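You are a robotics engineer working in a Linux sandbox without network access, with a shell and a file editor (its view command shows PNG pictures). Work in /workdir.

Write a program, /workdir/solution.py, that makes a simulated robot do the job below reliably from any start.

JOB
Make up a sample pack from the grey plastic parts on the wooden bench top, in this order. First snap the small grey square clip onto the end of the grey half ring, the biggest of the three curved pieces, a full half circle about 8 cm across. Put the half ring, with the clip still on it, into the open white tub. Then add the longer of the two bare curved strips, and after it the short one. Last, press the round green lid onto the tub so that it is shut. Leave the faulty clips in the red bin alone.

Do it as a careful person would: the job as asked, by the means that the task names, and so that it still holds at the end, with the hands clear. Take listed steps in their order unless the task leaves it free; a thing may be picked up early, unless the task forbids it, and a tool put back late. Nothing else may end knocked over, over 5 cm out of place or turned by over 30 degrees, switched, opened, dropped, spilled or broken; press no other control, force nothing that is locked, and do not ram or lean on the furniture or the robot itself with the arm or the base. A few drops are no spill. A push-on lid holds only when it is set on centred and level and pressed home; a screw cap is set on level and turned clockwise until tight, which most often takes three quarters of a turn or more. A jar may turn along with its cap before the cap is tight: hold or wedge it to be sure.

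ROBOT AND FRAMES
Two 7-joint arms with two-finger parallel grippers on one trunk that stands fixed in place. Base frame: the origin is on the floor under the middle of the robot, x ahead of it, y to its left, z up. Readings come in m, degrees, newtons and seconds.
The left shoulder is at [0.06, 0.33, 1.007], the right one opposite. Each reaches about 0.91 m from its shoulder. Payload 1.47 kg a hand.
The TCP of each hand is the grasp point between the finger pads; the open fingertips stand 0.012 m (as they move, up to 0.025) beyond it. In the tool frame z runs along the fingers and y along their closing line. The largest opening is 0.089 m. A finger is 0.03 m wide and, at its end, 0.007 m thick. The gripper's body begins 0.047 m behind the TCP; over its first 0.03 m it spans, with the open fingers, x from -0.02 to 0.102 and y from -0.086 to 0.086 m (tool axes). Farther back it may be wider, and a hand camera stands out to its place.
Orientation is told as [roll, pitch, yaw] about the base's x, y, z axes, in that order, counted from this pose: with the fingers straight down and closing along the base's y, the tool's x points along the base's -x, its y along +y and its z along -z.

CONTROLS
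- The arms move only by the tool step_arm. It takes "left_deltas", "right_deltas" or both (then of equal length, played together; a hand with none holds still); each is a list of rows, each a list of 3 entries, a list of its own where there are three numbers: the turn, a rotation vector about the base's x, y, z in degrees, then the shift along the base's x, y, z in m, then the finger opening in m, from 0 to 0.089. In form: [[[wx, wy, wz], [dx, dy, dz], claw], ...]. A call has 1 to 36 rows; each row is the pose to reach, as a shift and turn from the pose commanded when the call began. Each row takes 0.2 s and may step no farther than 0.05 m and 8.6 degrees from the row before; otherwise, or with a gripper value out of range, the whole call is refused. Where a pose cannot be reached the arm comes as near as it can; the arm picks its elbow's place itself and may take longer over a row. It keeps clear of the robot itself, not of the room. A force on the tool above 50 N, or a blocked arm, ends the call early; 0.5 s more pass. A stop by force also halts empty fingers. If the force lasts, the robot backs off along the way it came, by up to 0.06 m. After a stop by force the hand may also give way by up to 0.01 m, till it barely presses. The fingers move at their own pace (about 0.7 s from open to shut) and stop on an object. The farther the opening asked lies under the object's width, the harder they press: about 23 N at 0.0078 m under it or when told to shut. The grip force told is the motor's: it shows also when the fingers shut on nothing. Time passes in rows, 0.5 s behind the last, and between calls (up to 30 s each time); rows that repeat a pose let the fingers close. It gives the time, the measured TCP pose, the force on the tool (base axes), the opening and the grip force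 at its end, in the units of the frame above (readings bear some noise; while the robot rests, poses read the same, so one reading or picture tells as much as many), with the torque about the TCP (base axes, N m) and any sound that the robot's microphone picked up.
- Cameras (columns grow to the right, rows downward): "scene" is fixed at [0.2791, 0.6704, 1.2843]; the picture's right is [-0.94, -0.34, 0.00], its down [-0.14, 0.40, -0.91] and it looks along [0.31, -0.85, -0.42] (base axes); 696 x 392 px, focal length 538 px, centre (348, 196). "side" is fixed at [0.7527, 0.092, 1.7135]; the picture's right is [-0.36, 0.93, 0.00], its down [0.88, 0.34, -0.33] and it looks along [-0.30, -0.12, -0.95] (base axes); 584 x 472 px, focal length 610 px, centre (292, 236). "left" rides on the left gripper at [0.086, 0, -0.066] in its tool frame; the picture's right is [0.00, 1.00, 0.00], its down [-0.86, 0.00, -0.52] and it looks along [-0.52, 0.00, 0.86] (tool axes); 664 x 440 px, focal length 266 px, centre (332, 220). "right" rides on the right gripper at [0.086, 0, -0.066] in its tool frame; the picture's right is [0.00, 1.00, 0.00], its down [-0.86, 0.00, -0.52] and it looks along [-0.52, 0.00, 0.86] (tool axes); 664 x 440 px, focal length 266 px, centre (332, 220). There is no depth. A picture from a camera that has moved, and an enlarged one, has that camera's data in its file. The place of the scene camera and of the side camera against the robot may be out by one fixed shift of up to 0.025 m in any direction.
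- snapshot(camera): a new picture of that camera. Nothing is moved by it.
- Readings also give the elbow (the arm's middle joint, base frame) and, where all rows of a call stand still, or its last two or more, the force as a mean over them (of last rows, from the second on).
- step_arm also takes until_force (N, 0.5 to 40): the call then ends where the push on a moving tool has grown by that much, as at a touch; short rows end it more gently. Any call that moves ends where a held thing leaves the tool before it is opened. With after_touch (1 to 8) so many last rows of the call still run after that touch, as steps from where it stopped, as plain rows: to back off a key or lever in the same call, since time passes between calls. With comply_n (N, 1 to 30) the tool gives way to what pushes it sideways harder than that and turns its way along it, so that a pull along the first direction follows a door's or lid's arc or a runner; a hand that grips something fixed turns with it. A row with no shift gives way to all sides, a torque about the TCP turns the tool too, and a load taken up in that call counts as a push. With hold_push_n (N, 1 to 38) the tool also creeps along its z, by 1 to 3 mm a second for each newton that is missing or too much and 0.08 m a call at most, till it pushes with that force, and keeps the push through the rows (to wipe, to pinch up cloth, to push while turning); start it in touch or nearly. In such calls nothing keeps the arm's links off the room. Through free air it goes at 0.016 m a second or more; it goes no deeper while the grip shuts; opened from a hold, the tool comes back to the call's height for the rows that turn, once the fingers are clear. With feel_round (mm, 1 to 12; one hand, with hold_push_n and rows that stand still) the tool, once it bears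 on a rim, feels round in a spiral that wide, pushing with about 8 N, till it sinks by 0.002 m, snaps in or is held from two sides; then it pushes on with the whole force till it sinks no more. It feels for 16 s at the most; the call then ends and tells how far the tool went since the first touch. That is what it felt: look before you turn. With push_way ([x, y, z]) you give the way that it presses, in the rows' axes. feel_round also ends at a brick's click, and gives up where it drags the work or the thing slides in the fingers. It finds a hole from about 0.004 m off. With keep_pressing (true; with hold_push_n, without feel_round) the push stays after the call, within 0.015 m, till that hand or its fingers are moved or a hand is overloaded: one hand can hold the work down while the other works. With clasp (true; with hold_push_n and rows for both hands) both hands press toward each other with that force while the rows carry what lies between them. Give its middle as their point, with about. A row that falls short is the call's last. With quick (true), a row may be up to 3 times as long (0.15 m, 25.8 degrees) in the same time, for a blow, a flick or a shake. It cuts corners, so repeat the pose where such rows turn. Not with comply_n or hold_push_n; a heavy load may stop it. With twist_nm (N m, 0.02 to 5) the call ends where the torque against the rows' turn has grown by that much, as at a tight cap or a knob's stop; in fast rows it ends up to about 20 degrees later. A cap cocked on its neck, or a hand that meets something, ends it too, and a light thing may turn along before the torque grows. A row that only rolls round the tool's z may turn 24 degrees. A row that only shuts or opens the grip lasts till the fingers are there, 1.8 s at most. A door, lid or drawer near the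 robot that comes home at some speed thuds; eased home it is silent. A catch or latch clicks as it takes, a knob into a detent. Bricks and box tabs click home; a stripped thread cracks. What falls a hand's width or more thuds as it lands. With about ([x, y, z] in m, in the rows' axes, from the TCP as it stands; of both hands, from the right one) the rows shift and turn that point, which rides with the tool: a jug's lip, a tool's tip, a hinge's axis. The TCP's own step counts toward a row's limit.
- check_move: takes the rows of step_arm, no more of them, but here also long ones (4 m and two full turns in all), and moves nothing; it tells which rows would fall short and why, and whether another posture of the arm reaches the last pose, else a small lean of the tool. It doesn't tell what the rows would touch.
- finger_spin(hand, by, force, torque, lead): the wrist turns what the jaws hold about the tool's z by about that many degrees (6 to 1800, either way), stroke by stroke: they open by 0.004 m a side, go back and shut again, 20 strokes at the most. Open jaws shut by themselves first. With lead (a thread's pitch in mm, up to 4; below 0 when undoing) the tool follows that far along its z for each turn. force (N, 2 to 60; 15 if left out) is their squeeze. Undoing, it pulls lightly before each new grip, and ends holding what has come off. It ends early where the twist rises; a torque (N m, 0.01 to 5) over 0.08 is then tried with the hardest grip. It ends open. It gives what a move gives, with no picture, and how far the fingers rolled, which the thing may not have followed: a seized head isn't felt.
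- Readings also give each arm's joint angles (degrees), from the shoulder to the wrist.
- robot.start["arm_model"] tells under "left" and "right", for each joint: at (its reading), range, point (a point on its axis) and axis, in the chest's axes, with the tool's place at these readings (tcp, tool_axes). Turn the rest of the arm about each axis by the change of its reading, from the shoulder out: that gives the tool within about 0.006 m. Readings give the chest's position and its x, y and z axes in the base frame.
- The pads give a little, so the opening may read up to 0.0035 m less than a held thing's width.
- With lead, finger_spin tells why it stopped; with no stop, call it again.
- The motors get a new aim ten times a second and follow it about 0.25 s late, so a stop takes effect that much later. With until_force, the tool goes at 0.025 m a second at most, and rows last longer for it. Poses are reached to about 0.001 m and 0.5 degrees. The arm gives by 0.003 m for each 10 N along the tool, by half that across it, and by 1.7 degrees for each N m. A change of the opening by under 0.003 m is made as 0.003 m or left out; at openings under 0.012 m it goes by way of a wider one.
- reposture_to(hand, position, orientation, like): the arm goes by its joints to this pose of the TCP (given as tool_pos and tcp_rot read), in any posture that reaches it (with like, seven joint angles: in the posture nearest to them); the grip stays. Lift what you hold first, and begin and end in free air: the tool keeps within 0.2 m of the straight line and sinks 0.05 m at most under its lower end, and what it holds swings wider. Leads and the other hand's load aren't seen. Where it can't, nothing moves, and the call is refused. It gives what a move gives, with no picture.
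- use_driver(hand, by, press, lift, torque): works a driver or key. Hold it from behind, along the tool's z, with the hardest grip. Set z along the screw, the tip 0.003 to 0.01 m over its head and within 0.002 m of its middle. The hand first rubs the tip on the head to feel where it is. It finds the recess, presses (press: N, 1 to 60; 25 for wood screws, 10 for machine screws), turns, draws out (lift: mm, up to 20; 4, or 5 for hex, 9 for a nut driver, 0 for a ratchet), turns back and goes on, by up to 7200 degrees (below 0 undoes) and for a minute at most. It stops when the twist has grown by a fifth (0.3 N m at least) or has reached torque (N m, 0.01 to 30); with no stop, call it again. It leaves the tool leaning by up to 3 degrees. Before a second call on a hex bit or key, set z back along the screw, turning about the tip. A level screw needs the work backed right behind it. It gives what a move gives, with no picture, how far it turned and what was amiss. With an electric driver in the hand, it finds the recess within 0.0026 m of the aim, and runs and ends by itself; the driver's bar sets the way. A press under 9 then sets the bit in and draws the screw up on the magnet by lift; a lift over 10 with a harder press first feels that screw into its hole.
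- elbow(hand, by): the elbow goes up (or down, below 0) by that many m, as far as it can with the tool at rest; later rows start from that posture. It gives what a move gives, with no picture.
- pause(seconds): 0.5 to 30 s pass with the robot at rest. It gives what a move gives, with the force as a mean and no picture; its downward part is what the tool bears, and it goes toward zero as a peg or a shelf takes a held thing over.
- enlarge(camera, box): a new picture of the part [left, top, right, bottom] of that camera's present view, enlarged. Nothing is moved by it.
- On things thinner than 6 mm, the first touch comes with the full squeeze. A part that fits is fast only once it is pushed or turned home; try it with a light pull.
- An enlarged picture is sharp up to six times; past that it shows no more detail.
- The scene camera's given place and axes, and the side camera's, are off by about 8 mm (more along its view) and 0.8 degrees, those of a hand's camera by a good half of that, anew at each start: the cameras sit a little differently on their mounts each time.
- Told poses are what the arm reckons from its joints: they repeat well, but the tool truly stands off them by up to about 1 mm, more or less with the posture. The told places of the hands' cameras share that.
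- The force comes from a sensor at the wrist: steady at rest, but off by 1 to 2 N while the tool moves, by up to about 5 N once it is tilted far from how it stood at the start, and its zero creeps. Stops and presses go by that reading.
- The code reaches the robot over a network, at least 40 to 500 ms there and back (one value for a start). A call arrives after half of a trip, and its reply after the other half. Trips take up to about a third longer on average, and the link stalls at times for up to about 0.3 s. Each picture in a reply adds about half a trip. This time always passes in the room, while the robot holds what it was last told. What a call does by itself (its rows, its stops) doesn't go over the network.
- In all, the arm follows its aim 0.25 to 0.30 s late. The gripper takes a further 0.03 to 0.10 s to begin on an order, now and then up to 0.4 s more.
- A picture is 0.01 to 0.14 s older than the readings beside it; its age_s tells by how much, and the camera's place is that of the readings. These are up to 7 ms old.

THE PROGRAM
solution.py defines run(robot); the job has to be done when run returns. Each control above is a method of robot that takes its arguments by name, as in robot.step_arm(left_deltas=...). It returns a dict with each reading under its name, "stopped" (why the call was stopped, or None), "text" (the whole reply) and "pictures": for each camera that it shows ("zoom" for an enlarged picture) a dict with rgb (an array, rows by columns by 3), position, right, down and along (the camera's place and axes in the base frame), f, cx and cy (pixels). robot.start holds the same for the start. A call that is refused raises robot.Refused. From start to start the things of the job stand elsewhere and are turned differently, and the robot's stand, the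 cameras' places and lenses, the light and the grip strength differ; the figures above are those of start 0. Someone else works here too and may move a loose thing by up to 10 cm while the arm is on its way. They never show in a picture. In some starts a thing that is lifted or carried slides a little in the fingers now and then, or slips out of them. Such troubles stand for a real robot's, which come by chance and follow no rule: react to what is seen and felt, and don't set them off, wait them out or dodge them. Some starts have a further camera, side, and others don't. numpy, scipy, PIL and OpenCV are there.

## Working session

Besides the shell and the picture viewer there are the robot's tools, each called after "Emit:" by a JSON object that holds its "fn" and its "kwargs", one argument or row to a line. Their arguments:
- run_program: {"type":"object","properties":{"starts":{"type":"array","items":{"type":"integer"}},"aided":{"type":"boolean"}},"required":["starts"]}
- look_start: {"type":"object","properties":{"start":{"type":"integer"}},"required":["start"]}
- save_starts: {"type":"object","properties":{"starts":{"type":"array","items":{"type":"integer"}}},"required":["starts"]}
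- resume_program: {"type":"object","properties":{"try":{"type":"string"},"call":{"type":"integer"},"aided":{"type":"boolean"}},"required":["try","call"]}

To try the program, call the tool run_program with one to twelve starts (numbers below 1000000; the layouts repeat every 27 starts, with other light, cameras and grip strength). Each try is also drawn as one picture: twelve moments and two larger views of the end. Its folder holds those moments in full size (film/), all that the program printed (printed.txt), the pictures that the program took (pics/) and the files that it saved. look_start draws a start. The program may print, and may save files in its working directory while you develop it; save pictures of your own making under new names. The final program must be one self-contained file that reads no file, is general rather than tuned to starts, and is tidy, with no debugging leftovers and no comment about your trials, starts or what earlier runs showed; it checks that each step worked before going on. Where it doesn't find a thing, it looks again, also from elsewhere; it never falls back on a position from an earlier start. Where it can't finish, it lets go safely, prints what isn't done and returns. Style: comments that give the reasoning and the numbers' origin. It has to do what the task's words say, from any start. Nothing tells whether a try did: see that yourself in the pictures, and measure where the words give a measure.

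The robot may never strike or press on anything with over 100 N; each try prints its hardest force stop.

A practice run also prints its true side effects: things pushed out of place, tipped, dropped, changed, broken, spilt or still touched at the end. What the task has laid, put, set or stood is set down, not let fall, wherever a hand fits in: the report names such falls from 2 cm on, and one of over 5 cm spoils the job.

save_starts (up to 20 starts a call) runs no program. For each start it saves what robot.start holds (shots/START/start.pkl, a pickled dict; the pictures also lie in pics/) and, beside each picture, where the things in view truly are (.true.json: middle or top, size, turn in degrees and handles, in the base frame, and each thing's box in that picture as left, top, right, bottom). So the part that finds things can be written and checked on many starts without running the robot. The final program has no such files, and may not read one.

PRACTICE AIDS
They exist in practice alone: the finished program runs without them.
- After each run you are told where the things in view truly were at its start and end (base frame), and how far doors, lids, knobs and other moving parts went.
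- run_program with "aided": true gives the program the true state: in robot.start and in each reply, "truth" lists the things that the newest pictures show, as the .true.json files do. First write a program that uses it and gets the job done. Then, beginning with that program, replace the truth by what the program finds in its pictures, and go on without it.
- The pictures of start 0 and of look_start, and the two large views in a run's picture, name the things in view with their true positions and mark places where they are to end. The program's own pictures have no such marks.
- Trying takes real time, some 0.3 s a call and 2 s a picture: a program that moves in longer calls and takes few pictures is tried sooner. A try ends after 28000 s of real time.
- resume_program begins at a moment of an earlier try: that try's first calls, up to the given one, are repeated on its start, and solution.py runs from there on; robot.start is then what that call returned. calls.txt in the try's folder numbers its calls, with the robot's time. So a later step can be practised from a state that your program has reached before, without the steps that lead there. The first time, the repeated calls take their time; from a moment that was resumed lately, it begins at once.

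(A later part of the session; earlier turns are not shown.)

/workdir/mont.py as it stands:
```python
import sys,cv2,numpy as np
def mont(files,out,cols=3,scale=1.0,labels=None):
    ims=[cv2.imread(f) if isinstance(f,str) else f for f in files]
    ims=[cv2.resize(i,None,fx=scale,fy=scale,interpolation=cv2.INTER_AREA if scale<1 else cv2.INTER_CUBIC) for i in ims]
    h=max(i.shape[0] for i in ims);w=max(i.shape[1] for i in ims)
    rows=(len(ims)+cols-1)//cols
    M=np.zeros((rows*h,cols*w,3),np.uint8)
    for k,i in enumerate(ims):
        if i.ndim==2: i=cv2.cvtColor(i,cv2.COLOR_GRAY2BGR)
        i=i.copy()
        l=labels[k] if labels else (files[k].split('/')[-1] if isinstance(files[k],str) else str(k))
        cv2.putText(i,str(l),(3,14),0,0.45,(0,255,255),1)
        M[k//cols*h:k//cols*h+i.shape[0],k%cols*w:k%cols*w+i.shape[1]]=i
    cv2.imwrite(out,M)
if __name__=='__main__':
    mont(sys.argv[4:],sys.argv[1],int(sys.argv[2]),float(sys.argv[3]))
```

View /workdir/v/a.png

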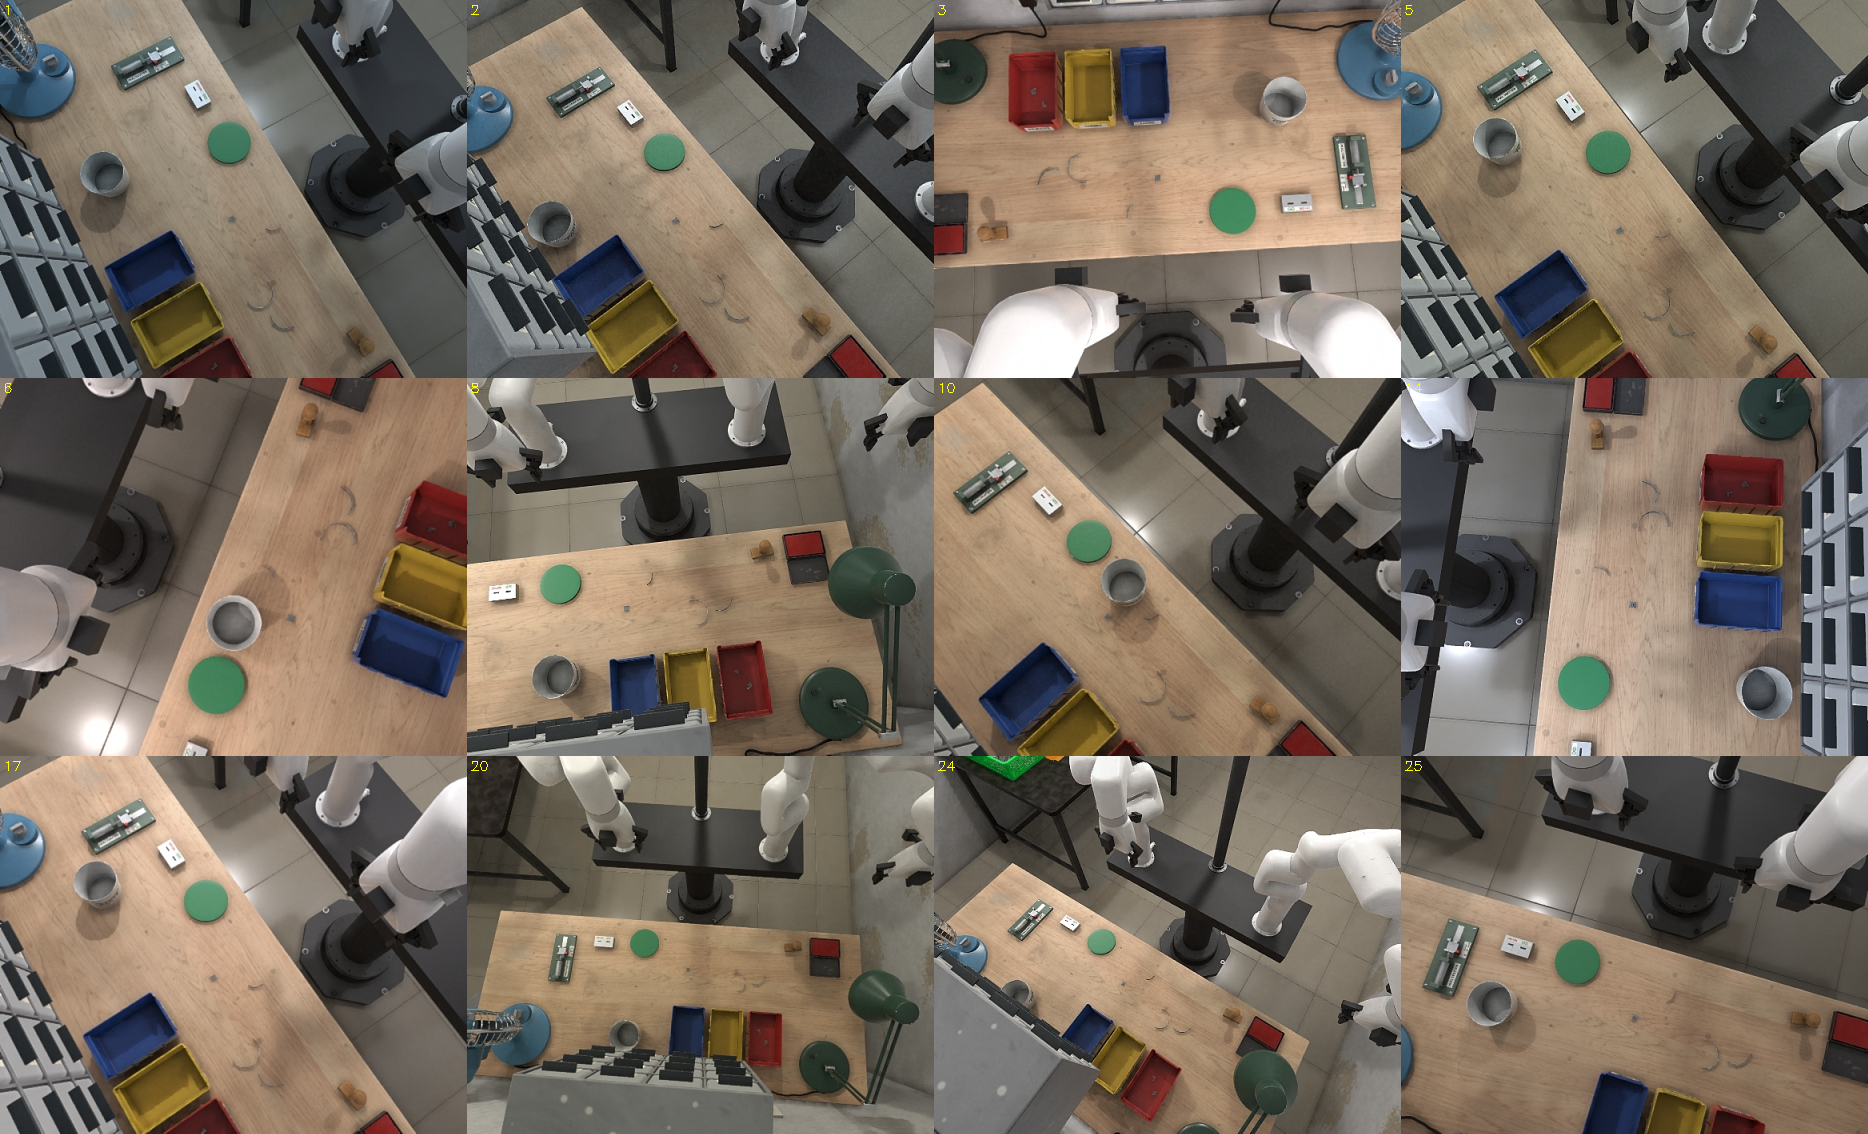

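View /workdir/v/b.png

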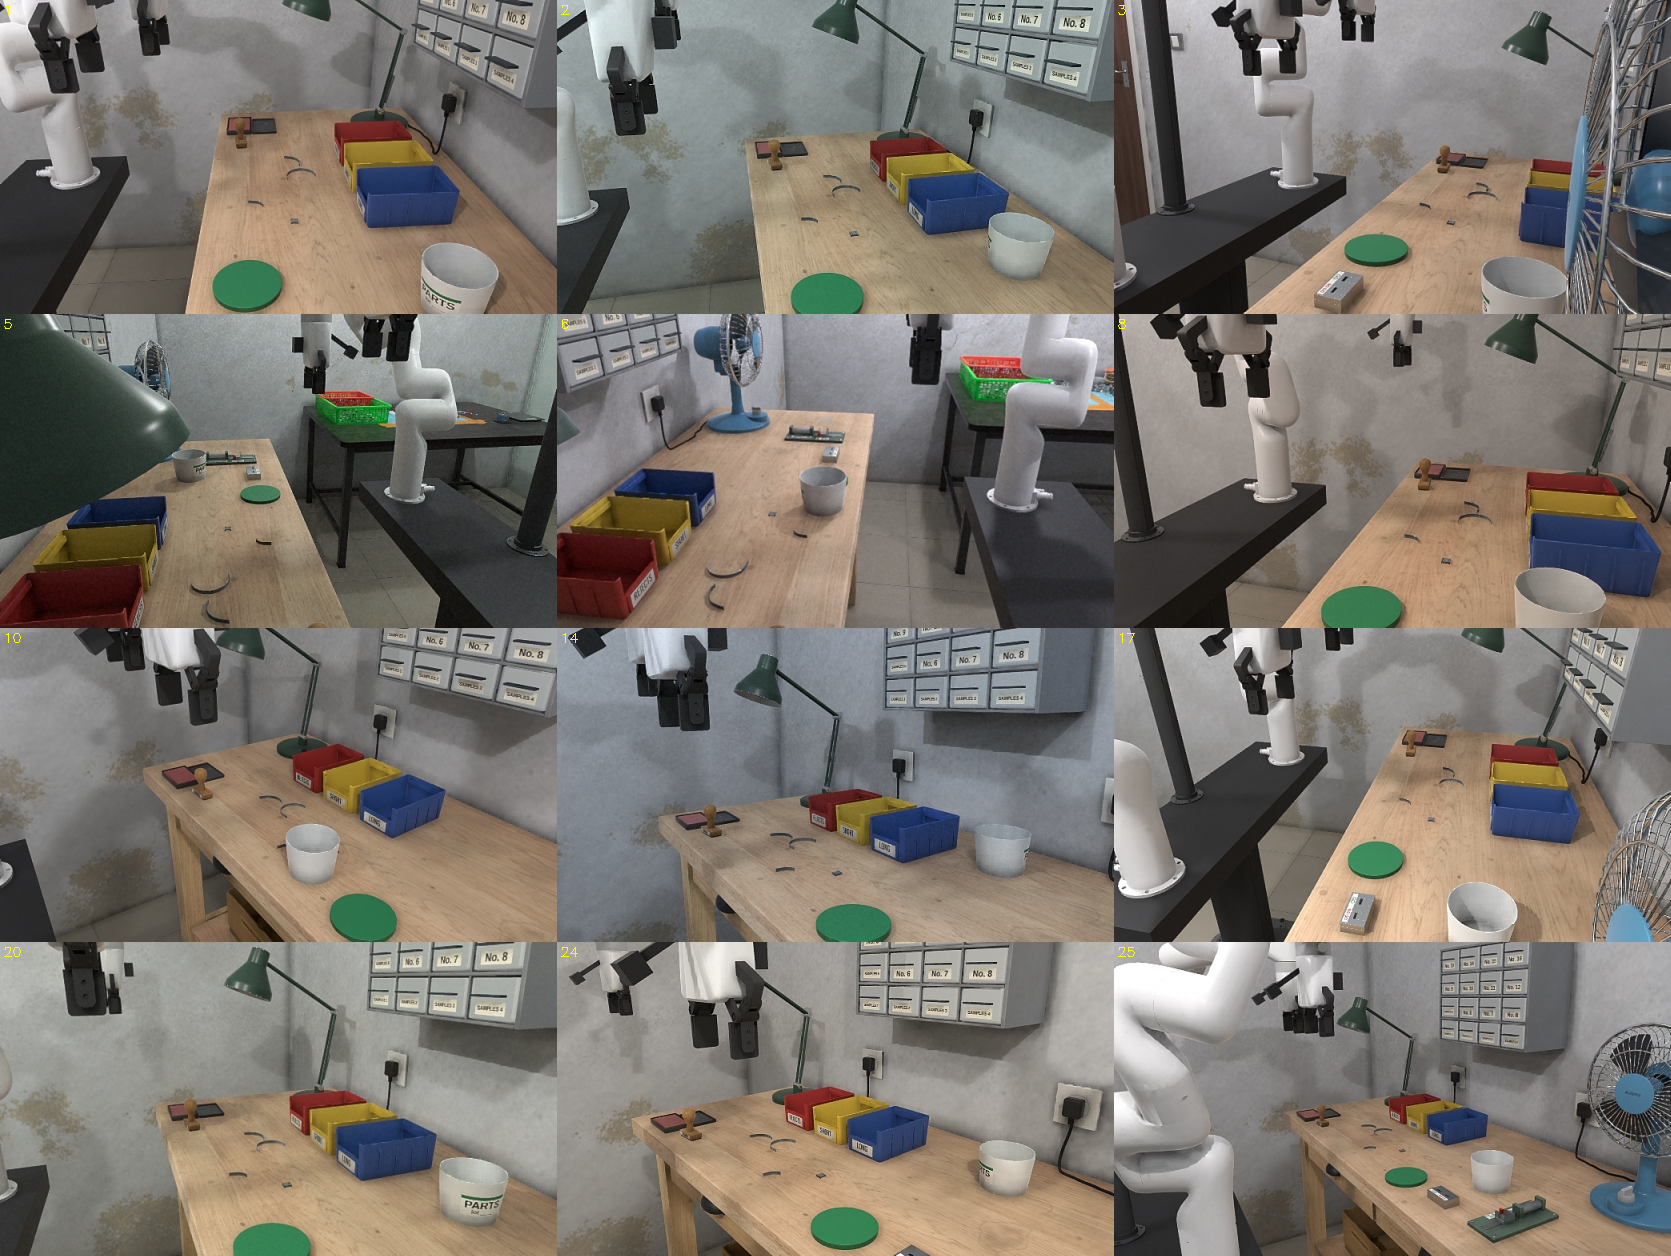

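```bash
cd /workdir; cat > base.py <<'E'
import numpy as np, cv2, pickle
from scipy.spatial.transform import Rotation as Rot
DOWN = np.diag([-1.0, 1.0, -1.0])
def rz(d): return Rot.from_euler('z', d, degrees=True).as_matrix()
def ry(d): return Rot.from_euler('y', d, degrees=True).as_matrix()
def rx(d): return Rot.from_euler('x', d, degrees=True).as_matrix()
def ori(yaw=0, pitch=0, roll=0): return rz(yaw) @ ry(pitch) @ rx(roll) @ DOWN
class B:
    def __init__(s, robot):
        s.r = robot; s.last = dict(robot.start); s.claw = {h: min(0.089,s.last[h+'_opening']) for h in ('left','right')}; s.n=0
    def upd(s, rep):
        s.last.update(rep); return rep
    def pos(s, h): return np.array(s.last[h+'_tool_pos'])
    def rot(s, h): return Rot.from_euler('xyz', s.last[h+'_tcp_rot'], degrees=True).as_matrix() @ DOWN
    def go(s, h, p=None, R=None, claw=None, step=0.04, hold=0, **kw):
        p0, R0 = s.pos(h), s.rot(h)
        p = p0 if p is None else np.array(p, float); R = R0 if R is None else R
        if claw is not None: s.claw[h] = claw
        w = Rot.from_matrix(R @ R0.T).as_rotvec(degrees=True); d = p - p0
        n = int(max(1, np.ceil(np.linalg.norm(d)/step), np.ceil(np.linalg.norm(w)/8)))
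        rows = [[list(w*k/n), list(d*k/n), s.claw[h]] for k in range(1, n+1)]
        rows += [rows[-1]]*hold
        rep = s.upd(s.r.step_arm(**{h+'_deltas': rows}, **kw))
        print(h, 'go', np.round(p,4), '->', rep[h+'_tool_pos'], rep[h+'_tcp_rot'], 'F', rep[h+'_wrist_force'], 'op', rep[h+'_opening'], rep[h+'_grasp_force'], 'q', rep[h+'_joint angles'], rep['stopped'], list(rep.get('pictures',{})))
        return rep
    def snap(s, c):
        rep = s.r.snapshot(camera=c); return rep['pictures'][c]
    def zoom(s, c, box):
        rep = s.r.enlarge(camera=c, box=[int(b) for b in box]); return rep['pictures']['zoom']
def proj(pic, P):
    d = np.asarray(P, float) - pic['position']
    z = d @ pic['along']
    return np.stack([pic['cx'] + pic['f']*(d @ pic['right'])/z, pic['cy'] + pic['f']*(d @ pic['down'])/z], -1)
def zoom_at(b, c, P, half):
    pic = b.snap(c); u, v = proj(pic, P); H, W = pic['rgb'].shape[:2]
    hw = half; hh = half*H/W
    u = np.clip(u, hw, W-hw); v = np.clip(v, hh, H-hh)
    return b.zoom(c, [u-hw, v-hh, u+hw, v+hh])
def truth(rep):
    t = rep['truth']
    return {a['name']: a for a in (t['things'] if isinstance(t, dict) else t)}
E
cat > e1.py <<'E'
def run(robot):
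    b = B(robot)
    print(robot.start['truth'])
    clip = np.array([0.63,-0.047,0.822])
    rep=b.go('right', [0.5,-0.1,1.0], ori(0))
    print(rep['text']); print({k:v for k,v in rep.items() if k not in('pictures','text')})
    b.go('right', clip+[0,0,0.04], ori(0))
    z=zoom_at(b,'right',clip,55)
    print({k:(v if k!='rgb' else v.shape) for k,v in z.items()})
    b.go('right', clip+[0,0,0.04], ori(60))
    zoom_at(b,'right',clip,55)
    b.go('right', clip+[0,0,0.04], ori(-60))
    zoom_at(b,'right',clip,55)
    b.go('right', clip+[0,0,0.04], ori(-90))
    zoom_at(b,'right',clip,55)
    b.go('right', [0.54,-0.22,0.88], ori(0))
    zoom_at(b,'right',[0.54,-0.22,0.824],160)
    b.go('right', [0.45,-0.25,1.05], ori(0))
    ring=np.array([0.662,0.145,0.824])
    b.go('left', [0.55,0.145,1.0], ori(0))
    b.go('left', ring+[0,0,0.04], ori(0))
    zoom_at(b,'left',ring,120)
    zoom_at(b,'left',[0.62,0.13,0.824],55)
    b.go('left', ring+[0,0,0.04], ori(60))
    zoom_at(b,'left',ring,120)
    b.go('left', ring+[0,0,0.04], ori(-60))
    zoom_at(b,'left',ring,120)
E
cat base.py e1.py > solution.py
```

```text
(no output)
```

Emit:
{"fn": "run_program", "kwargs": {
  "starts": [1],
  "aided": true
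}}

```text
start 1: the program ran to its end; ended at 35 s after 29 calls; force stops 0; side effects: none; picture: runs/003_start1/film.png
truly, at the start (base frame, m): half ring middle [0.662, 0.145, 0.824], turned -103.0 degrees; packing tub middle [0.842, -0.281, 0.858], turned -58.0 degrees; long curved strip middle [0.647, 0.215, 0.824], turned -168.0 degrees; short curved strip middle [0.556, 0.021, 0.824], turned -154.0 degrees; tub lid middle [0.54, -0.22, 0.824], turned 180.0 degrees; rubber stamp middle [0.518, 0.34, 0.859], turned -85.0 degrees; gauge block middle [0.548, -0.37, 0.83], turned -90.0 degrees; grey clip middle [0.63, -0.047, 0.822], turned 180.0 degrees
truly, at the end (base frame, m): half ring middle [0.662, 0.145, 0.824], turned -103.0 degrees; packing tub middle [0.842, -0.281, 0.858], turned -58.0 degrees; long curved strip middle [0.647, 0.215, 0.824], turned -168.0 degrees; short curved strip middle [0.556, 0.021, 0.824], turned -154.0 degrees; half-moulded clip middle [0.831, 0.221, 0.826], turned -80.0 degrees; grey clip middle [0.63, -0.047, 0.822], turned 180.0 degrees; yellow sorting bin middle [0.848, 0.1, 0.857], turned -90.0 degrees; red reject bin middle [0.848, 0.23, 0.857], turned -90.0 degrees; tub lid middle [0.54, -0.22, 0.824], turned 180.0 degrees; rubber stamp middle [0.518, 0.34, 0.859], turned -85.0 degrees; blue sorting bin middle [0.848, -0.03, 0.857], turned -90.0 degrees; gauge block middle [0.548, -0.37, 0.83], turned -90.0 degrees; ink pad middle [0.548, 0.46, 0.828], turned -90.0 degrees; red peak marker middle [0.601, -0.502, 0.839], slid to 0.0 (shut 0.0, open 0.025); pull tester fork middle [0.597, -0.52, 0.839], slid to -0.0 (shut 0.0, open 0.025); desk lamp middle [0.829, 0.45, 1.048], turned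 -90.0 degrees
truly, parts that move: red peak marker slides from 0 (shut) to 25 (open) mm: 0 at the start, 0 to 0 on the way, 0 at the end; left packing bench drawer slides from 0 (shut) to 365 (open) mm: 0 at the start, 0 to 0 on the way, 0 at the end; right packing bench drawer slides from 0 (shut) to 365 (open) mm: 0 at the start, 0 to 0 on the way, 0 at the end; bottom second parts cabinet drawer slides from 0 (shut) to 125 (open) mm: 0 at the start, 0 to 0 on the way, 0 at the end; bottom third parts cabinet drawer slides from 0 (shut) to 125 (open) mm: 0 at the start, 0 to 0 on the way, 0 at the end; pull tester fork slides from 0 (shut) to 25 (open) mm: -0 at the start, -0 to -0 on the way, -0 at the end; bottom left parts cabinet drawer slides from 0 (shut) to 125 (open) mm: 0 at the start, 0 to 0 on the way, 0 at the end
'handles': [[0.766, -0.03, 0.857]]}, {'name': 'rubber stamp', 'centre': [0.518, 0.34, 0.859], 'size': [0.062, 0.032, 0.078], 'yaw': -85.0, 'tilt': 0, 'foot_top_z': [0.82, 0.898], 'handles': [[0.518, 0.34, 0.881]]}, {'name': 'yellow sorting bin', 'centre': [0.848, 0.1, 0.857], 'size': [0.11, 0.17, 0.075], 'yaw': -90.0, 'tilt': 0, 'foot_top_z': [0.82, 0.895], 'handles': [[0.766, 0.1, 0.857]]}, {'name': 'red peak marker', 'centre': [0.601, -0.502, 0.839], 'handles': [[0.601, -0.502, 0.842]], 'moves': 'slides', 'axis': [-1.0, 0.0, 0.0], 'now': 0.0, 'shut_open': [0.0, 0.025]}]}
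right go [ 0.63  -0.047  0.862] -> [0.6291, -0.0461, 0.8621] [0.1, 0.0, 0.0] F [0.0, 0.0, 0.2] op 0.0888 0.1 q [51.1, 43.4, -35.2, 79.7, 26.0, 65.0, -167.7] None []
{'position': array([ 0.5434, -0.0459,  0.928 ]), 'right': array([1.6e-03, 1.0e+00, 1.0e-04]), 'down': array([ 0.8545, -0.0015,  0.5194]), 'along': array([ 5.194e-01, -7.000e-04, -8.545e-01]), 'f': 1604.4, 'cx': 344.1, 'cy': 0.0, 'age_s': 0.116, 'rgb': (440, 664, 3)}
right go [ 0.63  -0.047  0.862] -> [0.6298, -0.0463, 0.8612] [-0.1, 0.0, 54.4] F [0.0, 0.3, 0.0] op 0.0888 0.2 q [-16.9, 80.5, 94.1, 75.4, -81.8, 96.3, -175.2] None []
right go [ 0.63  -0.047  0.862] -> [0.6299, -0.0472, 0.862] [0.0, -0.2, -59.7] F [-0.1, -0.1, 0.3] op 0.0888 0.0 q [-17.0, 77.3, 90.3, 75.4, -77.9, 93.6, -61.5] None []
right go [ 0.63  -0.047  0.862] -> [0.6301, -0.0476, 0.8621] [0.1, 0.1, -90.2] F [0.0, 0.4, 0.4] op 0.0888 0.0 q [-17.3, 76.4, 89.2, 75.7, -76.6, 92.4, -31.3] None []
right go [ 0.54 -0.22  0.88] -> [0.5397, -0.2198, 0.8802] [-0.2, 0.2, 0.0] F [-0.4, 0.2, 0.0] op 0.0888 0.1 q [-55.2, 80.9, 102.3, 112.9, -76.6, 97.8, -120.5] None []
right go [ 0.45 -0.25  1.05] -> [0.4501, -0.2503, 1.0503] [0.1, -0.2, 0.0] F [0.1, -0.1, 0.1] op 0.0888 0.1 q [-63.5, 72.6, 125.8, 113.6, -57.4, 112.9, -117.5] None []
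left go [0.55  0.145 1.   ] -> [0.5491, 0.1452, 1.0009] [0.0, -0.1, 0.0] F [-0.1, 0.2, 0.1] op 0.0888 0.1 q [34.7, 9.3, -15.2, 100.4, 2.5, 70.6, -161.1] None []
left go [0.662 0.145 0.864] -> [0.6626, 0.1446, 0.8628] [0.0, 0.2, 0.0] F [0.3, -0.2, -0.1] op 0.0888 0.1 q [28.0, 37.9, -14.8, 82.0, 10.3, 61.6, -168.8] None []
left go [0.662 0.145 0.864] -> [0.662, 0.1461, 0.8641] [0.1, 0.0, 60.0] F [0.0, 0.2, 0.1] op 0.0888 0.0 q [35.5, 39.3, -25.3, 82.1, 17.7, 62.6, -113.0] None []
left go [0.662 0.145 0.864] -> [0.6612, 0.1426, 0.8641] [-0.1, 0.0, -46.4] F [0.1, 0.1, 0.1] op 0.0888 0.0 q [-26.7, 85.2, 100.4, 77.2, -87.4, 101.2, -175.3] None []
```

```bash
cd /workdir; ls runs/003_start1 runs/003_start1/pics; cat runs/003_start1/calls.txt; head -c 5000 runs/003_start1/printed.txt; python3 mont.py v/a.png 3 1 runs/003_start1/pics/*zoom*.png
```

```text
runs/003_start1:
calls.txt
film
film.png
pics
printed.txt
solution.py

runs/003_start1/pics:
000_left.json
000_left.png
000_right.json
000_right.png
000_scene.json
000_scene.png
000_side.json
000_side.png
003_right.json
003_right.png
004_zoom.json
004_zoom.png
007_right.json
007_right.png
008_zoom.json
008_zoom.png
011_right.json
011_right.png
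012_zoom.json
012_zoom.png
014_right.json
014_right.png
015_zoom.json
015_zoom.png
018_right.json
018_right.png
019_zoom.json
019_zoom.png
024_left.json
024_left.png
025_zoom.json
025_zoom.png
026_left.json
026_left.png
027_zoom.json
027_zoom.png
029_left.json
029_left.png
030_zoom.json
030_zoom.png
033_left.json
033_left.png
034_zoom.json
034_zoom.png
1 2.1 s step_arm
2 4.6 s step_arm
3 4.8 s snapshot
4 5.0 s enlarge
5 8.3 s step_arm
6 8.5 s snapshot
7 8.8 s enlarge
8 12.8 s step_arm
9 12.9 s snapshot
10 13.2 s enlarge
11 14.8 s step_arm
12 14.9 s snapshot
13 15.2 s enlarge
14 18.4 s step_arm
15 18.6 s snapshot
16 18.8 s enlarge
17 20.6 s step_arm
18 23.3 s step_arm
19 25.3 s step_arm
20 25.4 s snapshot
21 25.7 s enlarge
22 25.9 s snapshot
23 26.2 s enlarge
24 29.4 s step_arm
25 29.6 s snapshot
26 29.8 s enlarge
27 34.4 s step_arm
28 34.6 s snapshot
29 34.8 s enlarge
[{'name': 'half ring', 'centre': [0.662, 0.145, 0.824], 'size': [0.007, 0.068, 0.047], 'yaw': -103.0, 'tilt': 90, 'foot_top_z': [0.82, 0.827]}, {'name': 'packing tub', 'centre': [0.842, -0.281, 0.858], 'size': [0.1, 0.098, 0.075], 'yaw': -58.0, 'tilt': 0, 'foot_top_z': [0.82, 0.895]}, {'name': 'long curved strip', 'centre': [0.647, 0.215, 0.824], 'size': [0.007, 0.039, 0.047], 'yaw': -168.0, 'tilt': 90, 'foot_top_z': [0.82, 0.827]}, {'name': 'short curved strip', 'centre': [0.556, 0.021, 0.824], 'size': [0.007, 0.014, 0.033], 'yaw': -154.0, 'tilt': 90, 'foot_top_z': [0.82, 0.827]}, {'name': 'tub lid', 'centre': [0.54, -0.22, 0.824], 'size': [0.11, 0.11, 0.009], 'yaw': 180.0, 'tilt': 0, 'foot_top_z': [0.82, 0.829]}, {'name': 'rubber stamp', 'centre': [0.518, 0.34, 0.859], 'size': [0.062, 0.032, 0.078], 'yaw': -85.0, 'tilt': 0, 'foot_top_z': [0.82, 0.898], 'handles': [[0.518, 0.34, 0.881]]}, {'name': 'gauge block',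 'centre': [0.548, -0.37, 0.83], 'size': [0.07, 0.04, 0.02], 'yaw': -90.0, 'tilt': 0, 'foot_top_z': [0.82, 0.84]}, {'name': 'grey clip', 'centre': [0.63, -0.047, 0.822], 'size': [0.014, 0.004, 0.014], 'yaw': 180.0, 'tilt': 90, 'foot_top_z': [0.82, 0.824]}]
right go [ 0.5 -0.1  1. ] -> [0.501, -0.1006, 1.0007] [0.0, 0.1, -0.1] F [-0.2, 0.1, 0.2] op 0.0888 0.0 q [70.4, 5.7, -44.8, 106.4, 4.3, 69.6, -155.7] None []
t: 2.1
left_tool_pos: [0.3809, 0.0921, 1.1446]
left_tcp_rot: [0.0, -0.1, 0.0]
left_wrist_force: [-0.2, 0.0, 0.0]
left_ft_torque: [-0.01, -0.03, -0.01]
left_opening: 0.0888
left_grasp_force: 0.0
left_joint angles: [44.0, -13.6, -6.2, 101.9, -1.5, 91.5, -142.0]
left_elbow: [0.0509, 0.347, 1.304]
right_tool_pos: [0.501, -0.1006, 1.0007]
right_tcp_rot: [0.0, 0.1, -0.1]
right_wrist_force: [-0.2, 0.1, 0.2]
right_ft_torque: [-0.01, -0.04, 0.0]
right_opening: 0.0888
right_grasp_force: 0.0
right_joint angles: [70.4, 5.7, -44.8, 106.4, 4.3, 69.6, -155.7]
right_elbow: [0.1168, -0.28, 1.2952]
right joints allow a turn about the tool's z of: [360.0, -20.0]
chest position: [0.0, -0.0001, 1.0071]
chest axes: [[1.0, 0.0, 0.0], [0.0, 1.0, 0.0001], [0.0, -0.0001, 1.0]]
{'stopped': None, 't': 2.1, 'left_tool_pos': [0.3809, 0.0921, 1.1446], 'left_tcp_rot': [0.0, -0.1, 0.0], 'left_wrist_force': [-0.2, 0.0, 0.0], 'left_ft_torque': [-0.01, -0.03, -0.01], 'left_opening': 0.0888, 'left_grasp_force': 0.0, 'left_joint angles': [44.0, -13.6, -6.2, 101.9, -1.5, 91.5, -142.0], 'left_elbow': [0.0509, 0.347, 1.304], 'right_tool_pos': [0.501, -0.1006, 1.0007], 'right_tcp_rot': [0.0, 0.1, -0.1], 'right_wrist_force': [-0.2, 0.1, 0.2], 'right_ft_torque': [-0.01, -0.04, 0.0], 'right_opening': 0.0888, 'right_grasp_force': 0.0, 'right_joint angles': [70.4, 5.7, -44.8, 106.4, 4.3, 69.6, -155.7], 'right_elbow':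 [0.1168, -0.28, 1.2952], "right joints allow a turn about the tool's z of": [360.0, -20.0], 'chest position': [0.0, -0.0001, 1.0071], 'chest axes': [[1.0, 0.0, 0.0], [0.0, 1.0, 0.0001], [0.0, -0.0001, 1.0]], 'truth': [{'name': 'half ring', 'centre': [0.662, 0.145, 0.824], 'size': [0.007, 0.068, 0.047], 'yaw': -103.0, 'tilt': 90, 'foot_top_z': [0.82, 0.827]}, {'name': 'packing tub', 'centre': [0.842, -0.281, 0.858], 'size': [0.1, 0.098, 0.075], 'yaw': -58.0, 'tilt': 0, 'foot_top_z': [0.82, 0.895]}, {'name': 'long curved strip', 'centre': [0.647, 0.215, 0.824], 'size': [0.007, 0.039, 0.047], 'yaw': -168.0, 'tilt': 90, 'foot_top_z': [0.82, 0.827]}, {'name': 'short curved strip', 'centre': [0.556, 0.021, 0.824], 'size': [0.007, 0.014, 0.033], 'yaw': -154.0, 'tilt': 90, 'foot_top_z': [0.82, 0.827]}, {'name': 'tub lid', 'centre': [0.54, -0.22, 0.824], 'size': [0.11, 0.11, 0.009], 'yaw': 180.0, 'tilt': 0, 'foot_top_z': [0.82, 0.829]}, {'name': 'grey clip', 'centre': [0.63, -0.047, 0.822], 'size': [0.014, 0.004, 0.014], 'yaw': 180.0, 'tilt': 90, 'foot_top_z': [0.82, 0.824]}, {'name': 'gauge block', 'centre': [0.548, -0.37, 0.83], 'size': [0.07, 0.04, 0.02], 'yaw': -90.0, 'tilt': 0, 'foot_top_z': [0.82, 0.84]}, {'name': 'blue sorting bin', 'centre': [0.848, -0.03, 0.857], 'size': [0.11, 0.17, 0.075], 'yaw': -90.0, 'tilt': 0, 'foot_top_z': [0.82, 0.895], 'handles': [[0.766, -0.03, 0.857]]}, {'name': 'rubber stamp', 'centre': [0.518, 0.34, 0.859], 'size': [0.062, 0.032, 0.078], 'yaw': -85.0, 'tilt': 0, 'foot_top_z': [0.82, 0.898], 'handles': [[0.518, 0.34, 0.881]]}, {'name': 'yellow sorting bin', 'centre': [0.848, 0.1, 0.857], 'size': [0.11, 0.17, 0.075], 'yaw': -90.0, 'tilt': 0, 'foot_top_z': [0.82, 0.895], 'handles': [[0.766, 0.1, 0.857]]}, {'name': 'red peak marker', 'centre':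 [0.601, -0.502, 0.839], 'handles': [[0.601, -0.502, 0.842]], 'moves': 'slides', 'axis': [-1.0, 0.0, 0.0], 'now': 0.0, 'shut_open': [0.0, 0.025]}]}
right go [ 0.63  -0.047  0.862] -> [0.6291, -0.0461, 0.8621] [0.1, 0.0, 0.0] F [0.0, 0.0, 0.2] op 0.0888 0.1 q [51.1, 43.4, -35.2, 79.7, 26.0, 65.0, -167.7] None []
{'position': array([ 0.5434, -0.0459,  0.928 ]), 'right': array([1.6e-03, 1.0e+00, 1.0e-04]), 'down': array([ 0.8545, -0.0015,  0.5194]), 'along': array
```

View /workdir/v/a.png

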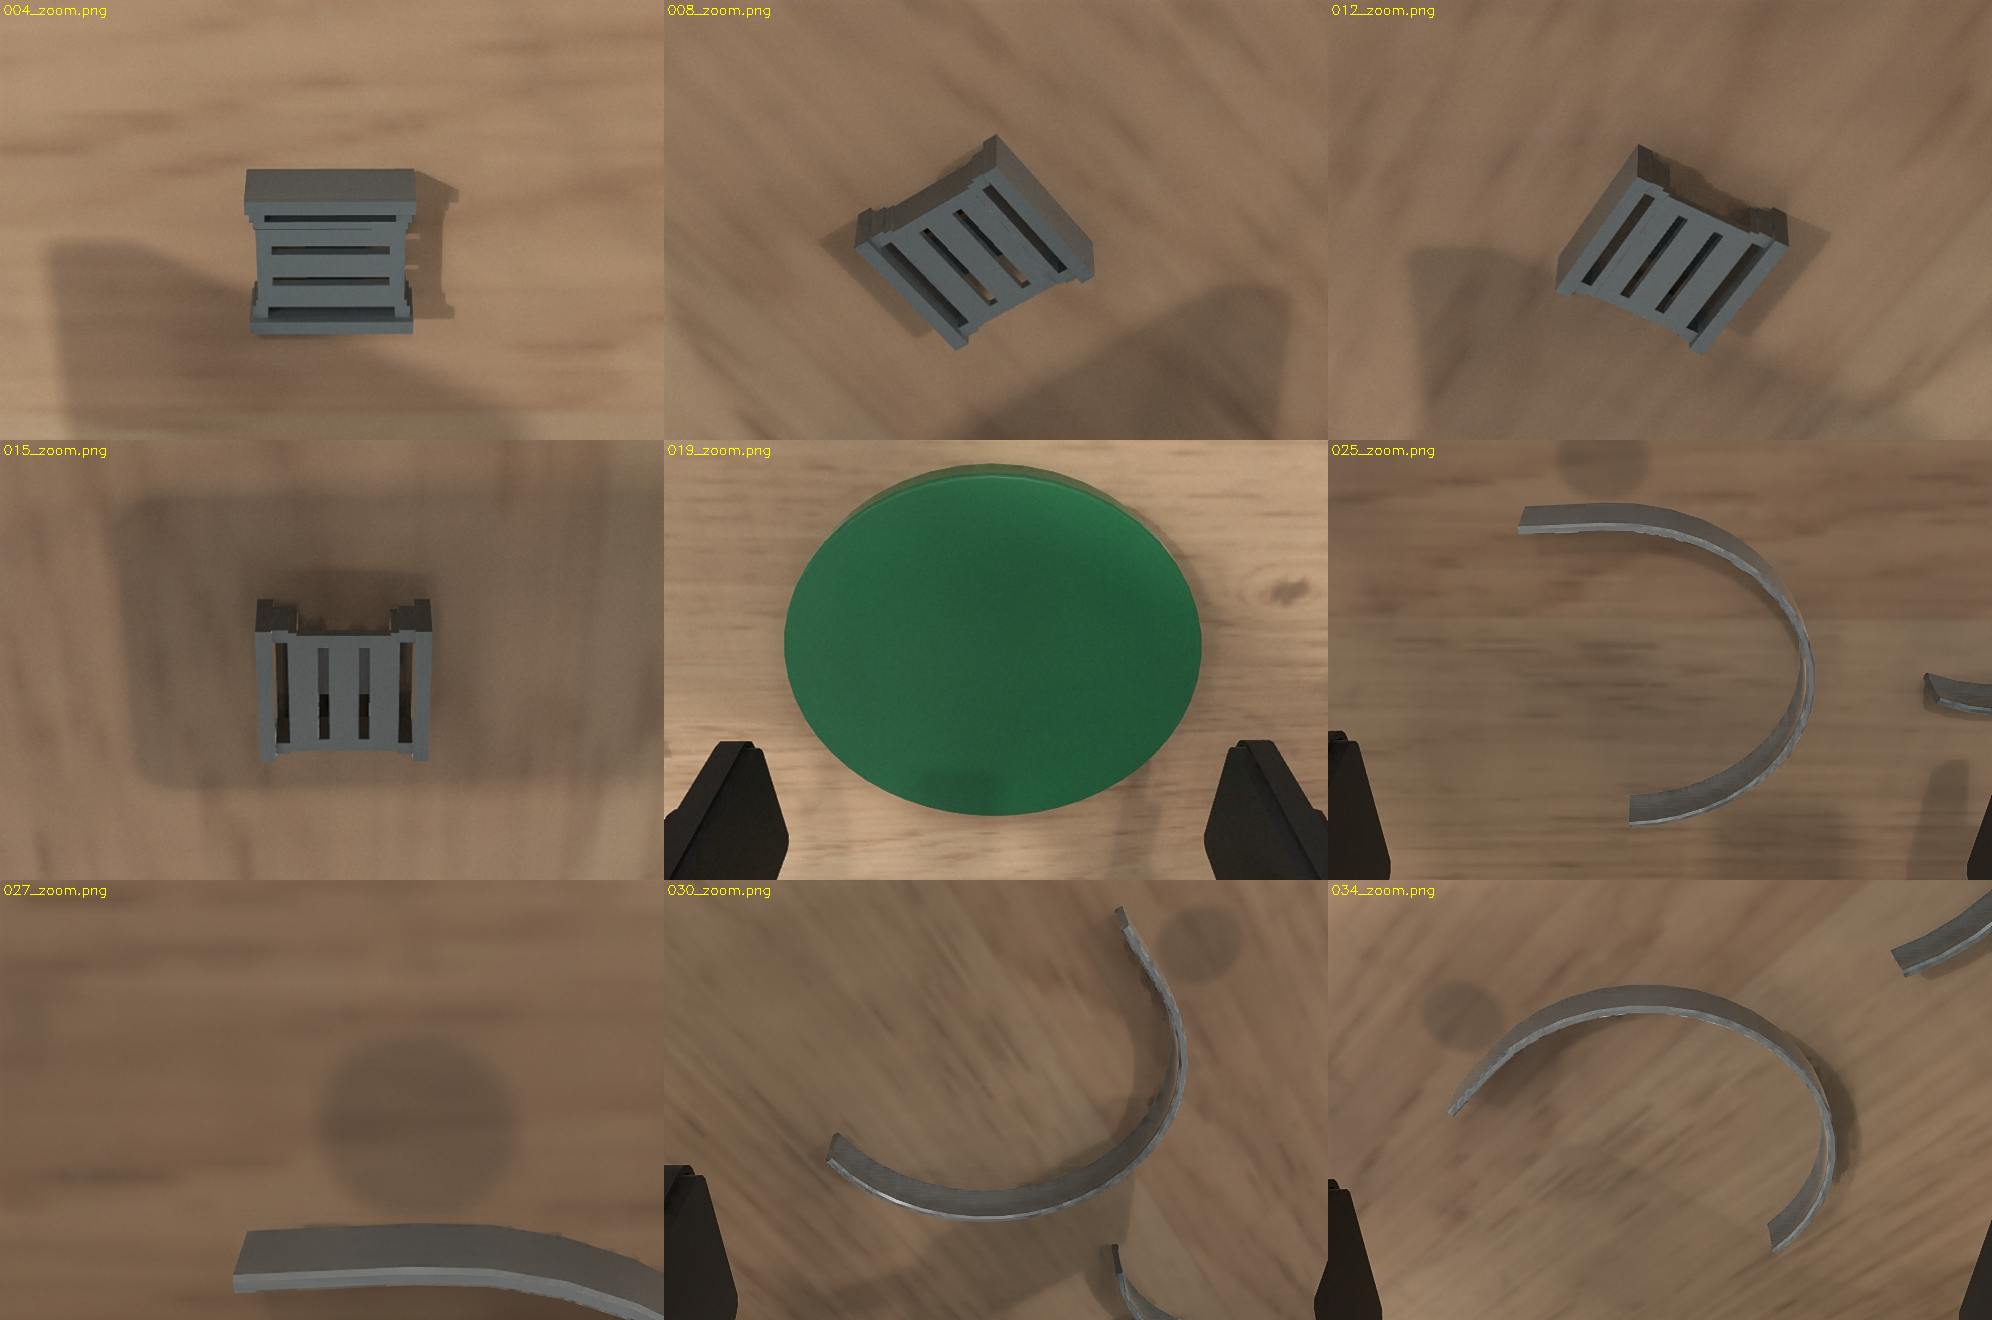

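```bash
cd /workdir; cat > e1.py <<'E'
def run(robot):
    b = B(robot)
    clip = np.array([0.63,-0.047,0.822])
    b.go('left', [0.4,0.35,1.15])
    rep=b.go('right', [0.55,-0.1,0.95], ori(-45))
    b.go('right', clip+[0,0,0.02], ori(-90))
    zoom_at(b,'right',clip,55)
    b.go('right', clip+[0,-0.01,0.03], ori(-90,-25))
    zoom_at(b,'right',clip,55)
    b.go('right', clip+[0,-0.03,0.035], ori(-90,-40))
    zoom_at(b,'right',clip,55)
    b.go('right', clip+[0,0.01,0.03], ori(-90,30))
    zoom_at(b,'right',clip,55)
    b.go('right', [0.45,-0.35,1.05], ori(-30))
    b.go('left', [0.55,0.1,1.0], ori(45))
    b.go('left', clip+[0,0,0.05], ori(90))
    b.go('left', clip+[0,0,0.02], ori(90))
    zoom_at(b,'left',clip,55)
    b.go('left', clip+[0,0.01,0.03], ori(90,-25))
    zoom_at(b,'left',clip,55)
    b.go('left', clip+[0,0.03,0.035], ori(90,-40))
    zoom_at(b,'left',clip,55)
    b.go('left', clip+[0,0.0,0.1], ori(90))
    ring=np.array([0.662,0.145,0.824])
    b.go('left', ring+[0,0,0.03], ori(90,30))
    zoom_at(b,'left',ring,130)
    zoom_at(b,'left',[0.625,0.125,0.824],55)
    zoom_at(b,'left',[0.695,0.135,0.824],55)
    b.go('left', [0.647, 0.215, 0.85], ori(90,30))
    zoom_at(b,'left',[0.647, 0.215, 0.824],100)
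    b.go('left', [0.556, 0.021, 0.85], ori(90,30))
    zoom_at(b,'left',[0.556, 0.021, 0.824],100)
E
cat base.py e1.py > solution.py
```

```text
(no output)
```

Emit:
{"fn": "run_program", "kwargs": {
  "starts": [1]
}}

```text
start 1: the program ran to its end; ended at 39 s after 40 calls; force stops 0; side effects: none; picture: runs/004_start1/film.png
truly, at the start (base frame, m): half ring middle [0.662, 0.145, 0.824], turned -103.0 degrees; packing tub middle [0.842, -0.281, 0.858], turned -58.0 degrees; long curved strip middle [0.647, 0.215, 0.824], turned -168.0 degrees; short curved strip middle [0.556, 0.021, 0.824], turned -154.0 degrees; tub lid middle [0.54, -0.22, 0.824], turned 180.0 degrees; rubber stamp middle [0.518, 0.34, 0.859], turned -85.0 degrees; gauge block middle [0.548, -0.37, 0.83], turned -90.0 degrees; grey clip middle [0.63, -0.047, 0.822], turned 180.0 degrees
truly, at the end (base frame, m): half ring middle [0.662, 0.145, 0.824], turned -103.0 degrees; packing tub middle [0.842, -0.281, 0.858], turned -58.0 degrees; long curved strip middle [0.647, 0.215, 0.824], turned -168.0 degrees; short curved strip middle [0.556, 0.021, 0.824], turned -154.0 degrees; grey clip middle [0.63, -0.047, 0.822], turned 180.0 degrees; gauge block middle [0.548, -0.37, 0.83], turned -90.0 degrees; tub lid middle [0.54, -0.22, 0.824], turned 180.0 degrees; red peak marker middle [0.601, -0.502, 0.839], slid to 0.0 (shut 0.0, open 0.025); blue sorting bin middle [0.848, -0.03, 0.857], turned -90.0 degrees; yellow sorting bin middle [0.848, 0.1, 0.857], turned -90.0 degrees; pull tester fork middle [0.597, -0.52, 0.839], slid to -0.0 (shut 0.0, open 0.025); rubber stamp middle [0.518, 0.34, 0.859], turned -85.0 degrees; half-moulded clip middle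 [0.831, 0.221, 0.826], turned -80.0 degrees; red reject bin middle [0.848, 0.23, 0.857], turned -90.0 degrees; ink pad middle [0.548, 0.46, 0.828], turned -90.0 degrees
truly, parts that move: right packing bench drawer slides from 0 (shut) to 365 (open) mm: 0 at the start, 0 to 0 on the way, 0 at the end; left packing bench drawer slides from 0 (shut) to 365 (open) mm: 0 at the start, 0 to 0 on the way, 0 at the end; red peak marker slides from 0 (shut) to 25 (open) mm: 0 at the start, 0 to 0 on the way, 0 at the end; pull tester fork slides from 0 (shut) to 25 (open) mm: -0 at the start, -0 to -0 on the way, -0 at the end; bottom second parts cabinet drawer slides from 0 (shut) to 125 (open) mm: 0 at the start, 0 to 0 on the way, 0 at the end; bottom third parts cabinet drawer slides from 0 (shut) to 125 (open) mm: 0 at the start, 0 to 0 on the way, 0 at the end; bottom left parts cabinet drawer slides from 0 (shut) to 125 (open) mm: 0 at the start, 0 to 0 on the way, 0 at the end
8, 95.5, -170.4] None []
right go [ 0.55 -0.1   0.95] -> [0.55, -0.1001, 0.9493] [-0.2, 0.0, -44.9] F [-0.5, 0.6, -0.3] op 0.0888 0.0 q [59.8, 18.2, -39.3, 101.3, 12.5, 65.2, -118.6] None []
right go [ 0.63  -0.047  0.842] -> [0.6305, -0.0469, 0.8435] [-0.1, 0.0, -90.0] F [0.5, 0.4, 0.3] op 0.0888 0.1 q [53.9, 46.9, -39.9, 79.9, 31.3, 64.6, -80.6] None []
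right go [ 0.63  -0.057  0.852] -> [0.6301, -0.0567, 0.8519] [0.2, -25.0, -89.9] F [-0.4, 0.0, 0.3] op 0.0888 0.1 q [56.4, 59.5, -45.2, 60.1, 15.3, 82.2, -68.4] None []
right go [ 0.63  -0.077  0.857] -> [0.6301, -0.0774, 0.8568] [0.0, -40.1, -90.2] F [0.6, -0.3, 0.1] op 0.0888 0.0 q [54.0, 69.0, -47.3, 45.4, 7.6, 94.9, -65.8] None []
right go [ 0.63  -0.037  0.852] -> [0.6289, -0.0361, 0.8516] [0.1, 30.3, -90.0] F [-0.4, 0.5, 0.3] op 0.0888 0.1 q [40.2, 37.1, -26.5, 92.8, 56.1, 56.6, -104.2] None []
right go [ 0.45 -0.35  1.05] -> [0.4504, -0.3513, 1.0503] [0.0, -0.2, -30.1] F [0.2, -0.3, 0.5] op 0.0888 0.0 q [41.6, -22.5, -37.2, 120.5, -13.8, 78.0, -140.4] None []
left go [0.55 0.1  1.  ] -> [0.5504, 0.1004, 1.0011] [-0.2, 0.0, 45.2] F [-0.3, 0.3, 0.3] op 0.0888 0.0 q [37.8, 13.0, -14.3, 95.7, 3.4, 71.6, -112.0] None []
left go [ 0.63  -0.047  0.872] -> [0.6302, -0.0469, 0.8712] [0.4, -0.1, 90.0] F [0.0, 0.1, 0.0] op 0.0888 0.0 q [42.1, 51.5, -16.4, 57.6, 13.5, 72.9, -62.4] None []
left go [ 0.63  -0.047  0.842] -> [0.6301, -0.0481, 0.8418] [-0.3, 0.0, 89.9] F [0.2, 0.1, 0.2] op 0.0888 0.0 q [42.6, 52.2, -15.9, 61.5, 13.4, 67.7, -62.5] None []
left go [ 0.63  -0.037  0.852] -> [0.6296, -0.0404, 0.8483] [0.0, -15.4, 89.9] F [0.4, 0.1, 0.0] op 0.0888 0.0 q [41.8, 71.1, -19.4, 25.5, 5.5, 93.4, -56.3] None []
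left go [ 0.63  -0.017  0.857] -> [0.6286, -0.0399, 0.8485] [0.0, -15.9, 89.9] F [-0.1, 0.0, -0.2] op 0.0888 0.1 q [42.1, 70.9, -19.6, 25.8, 5.3, 93.5, -56.3] None []
left go [ 0.63  -0.047  0.922] -> [0.6299, -0.0465, 0.92] [-0.2, 0.0, 89.8] F [0.0, 0.2, 0.1] op 0.0888 0.1 q [40.3, 49.6, -13.8, 52.6, 10.6, 78.7, -61.0] None []
left go [0.662 0.145 0.854] -> [0.662, 0.1435, 0.8556] [0.1, 29.9, 90.2] F [-0.2, 0.2, 0.1] op 0.0888 0.0 q [10.3, 35.1, -2.4, 90.8, 38.4, 56.0, -104.0] None []
left go [0.647 0.215 0.85 ] -> [0.6467, 0.2167, 0.8503] [0.1, 29.9, 90.2] F [-0.4, 0.1, 0.4] op 0.0888 0.0 q [5.9, 31.9, -5.6, 96.2, 39.6, 58.3, -111.9] None []
left go [0.556 0.021 0.85 ] -> [0.5564, 0.0216, 0.8498] [0.2, 30.0, 90.0] F [-0.5, 0.2, 0.1] op 0.0888 0.0 q [21.7, 23.8, 3.3, 110.9, 42.2, 40.2, -97.1] None []
```

```bash
cd /workdir; python3 mont.py v/a.png 3 1 runs/004_start1/pics/*zoom*.png
```

```text
(no output)
```

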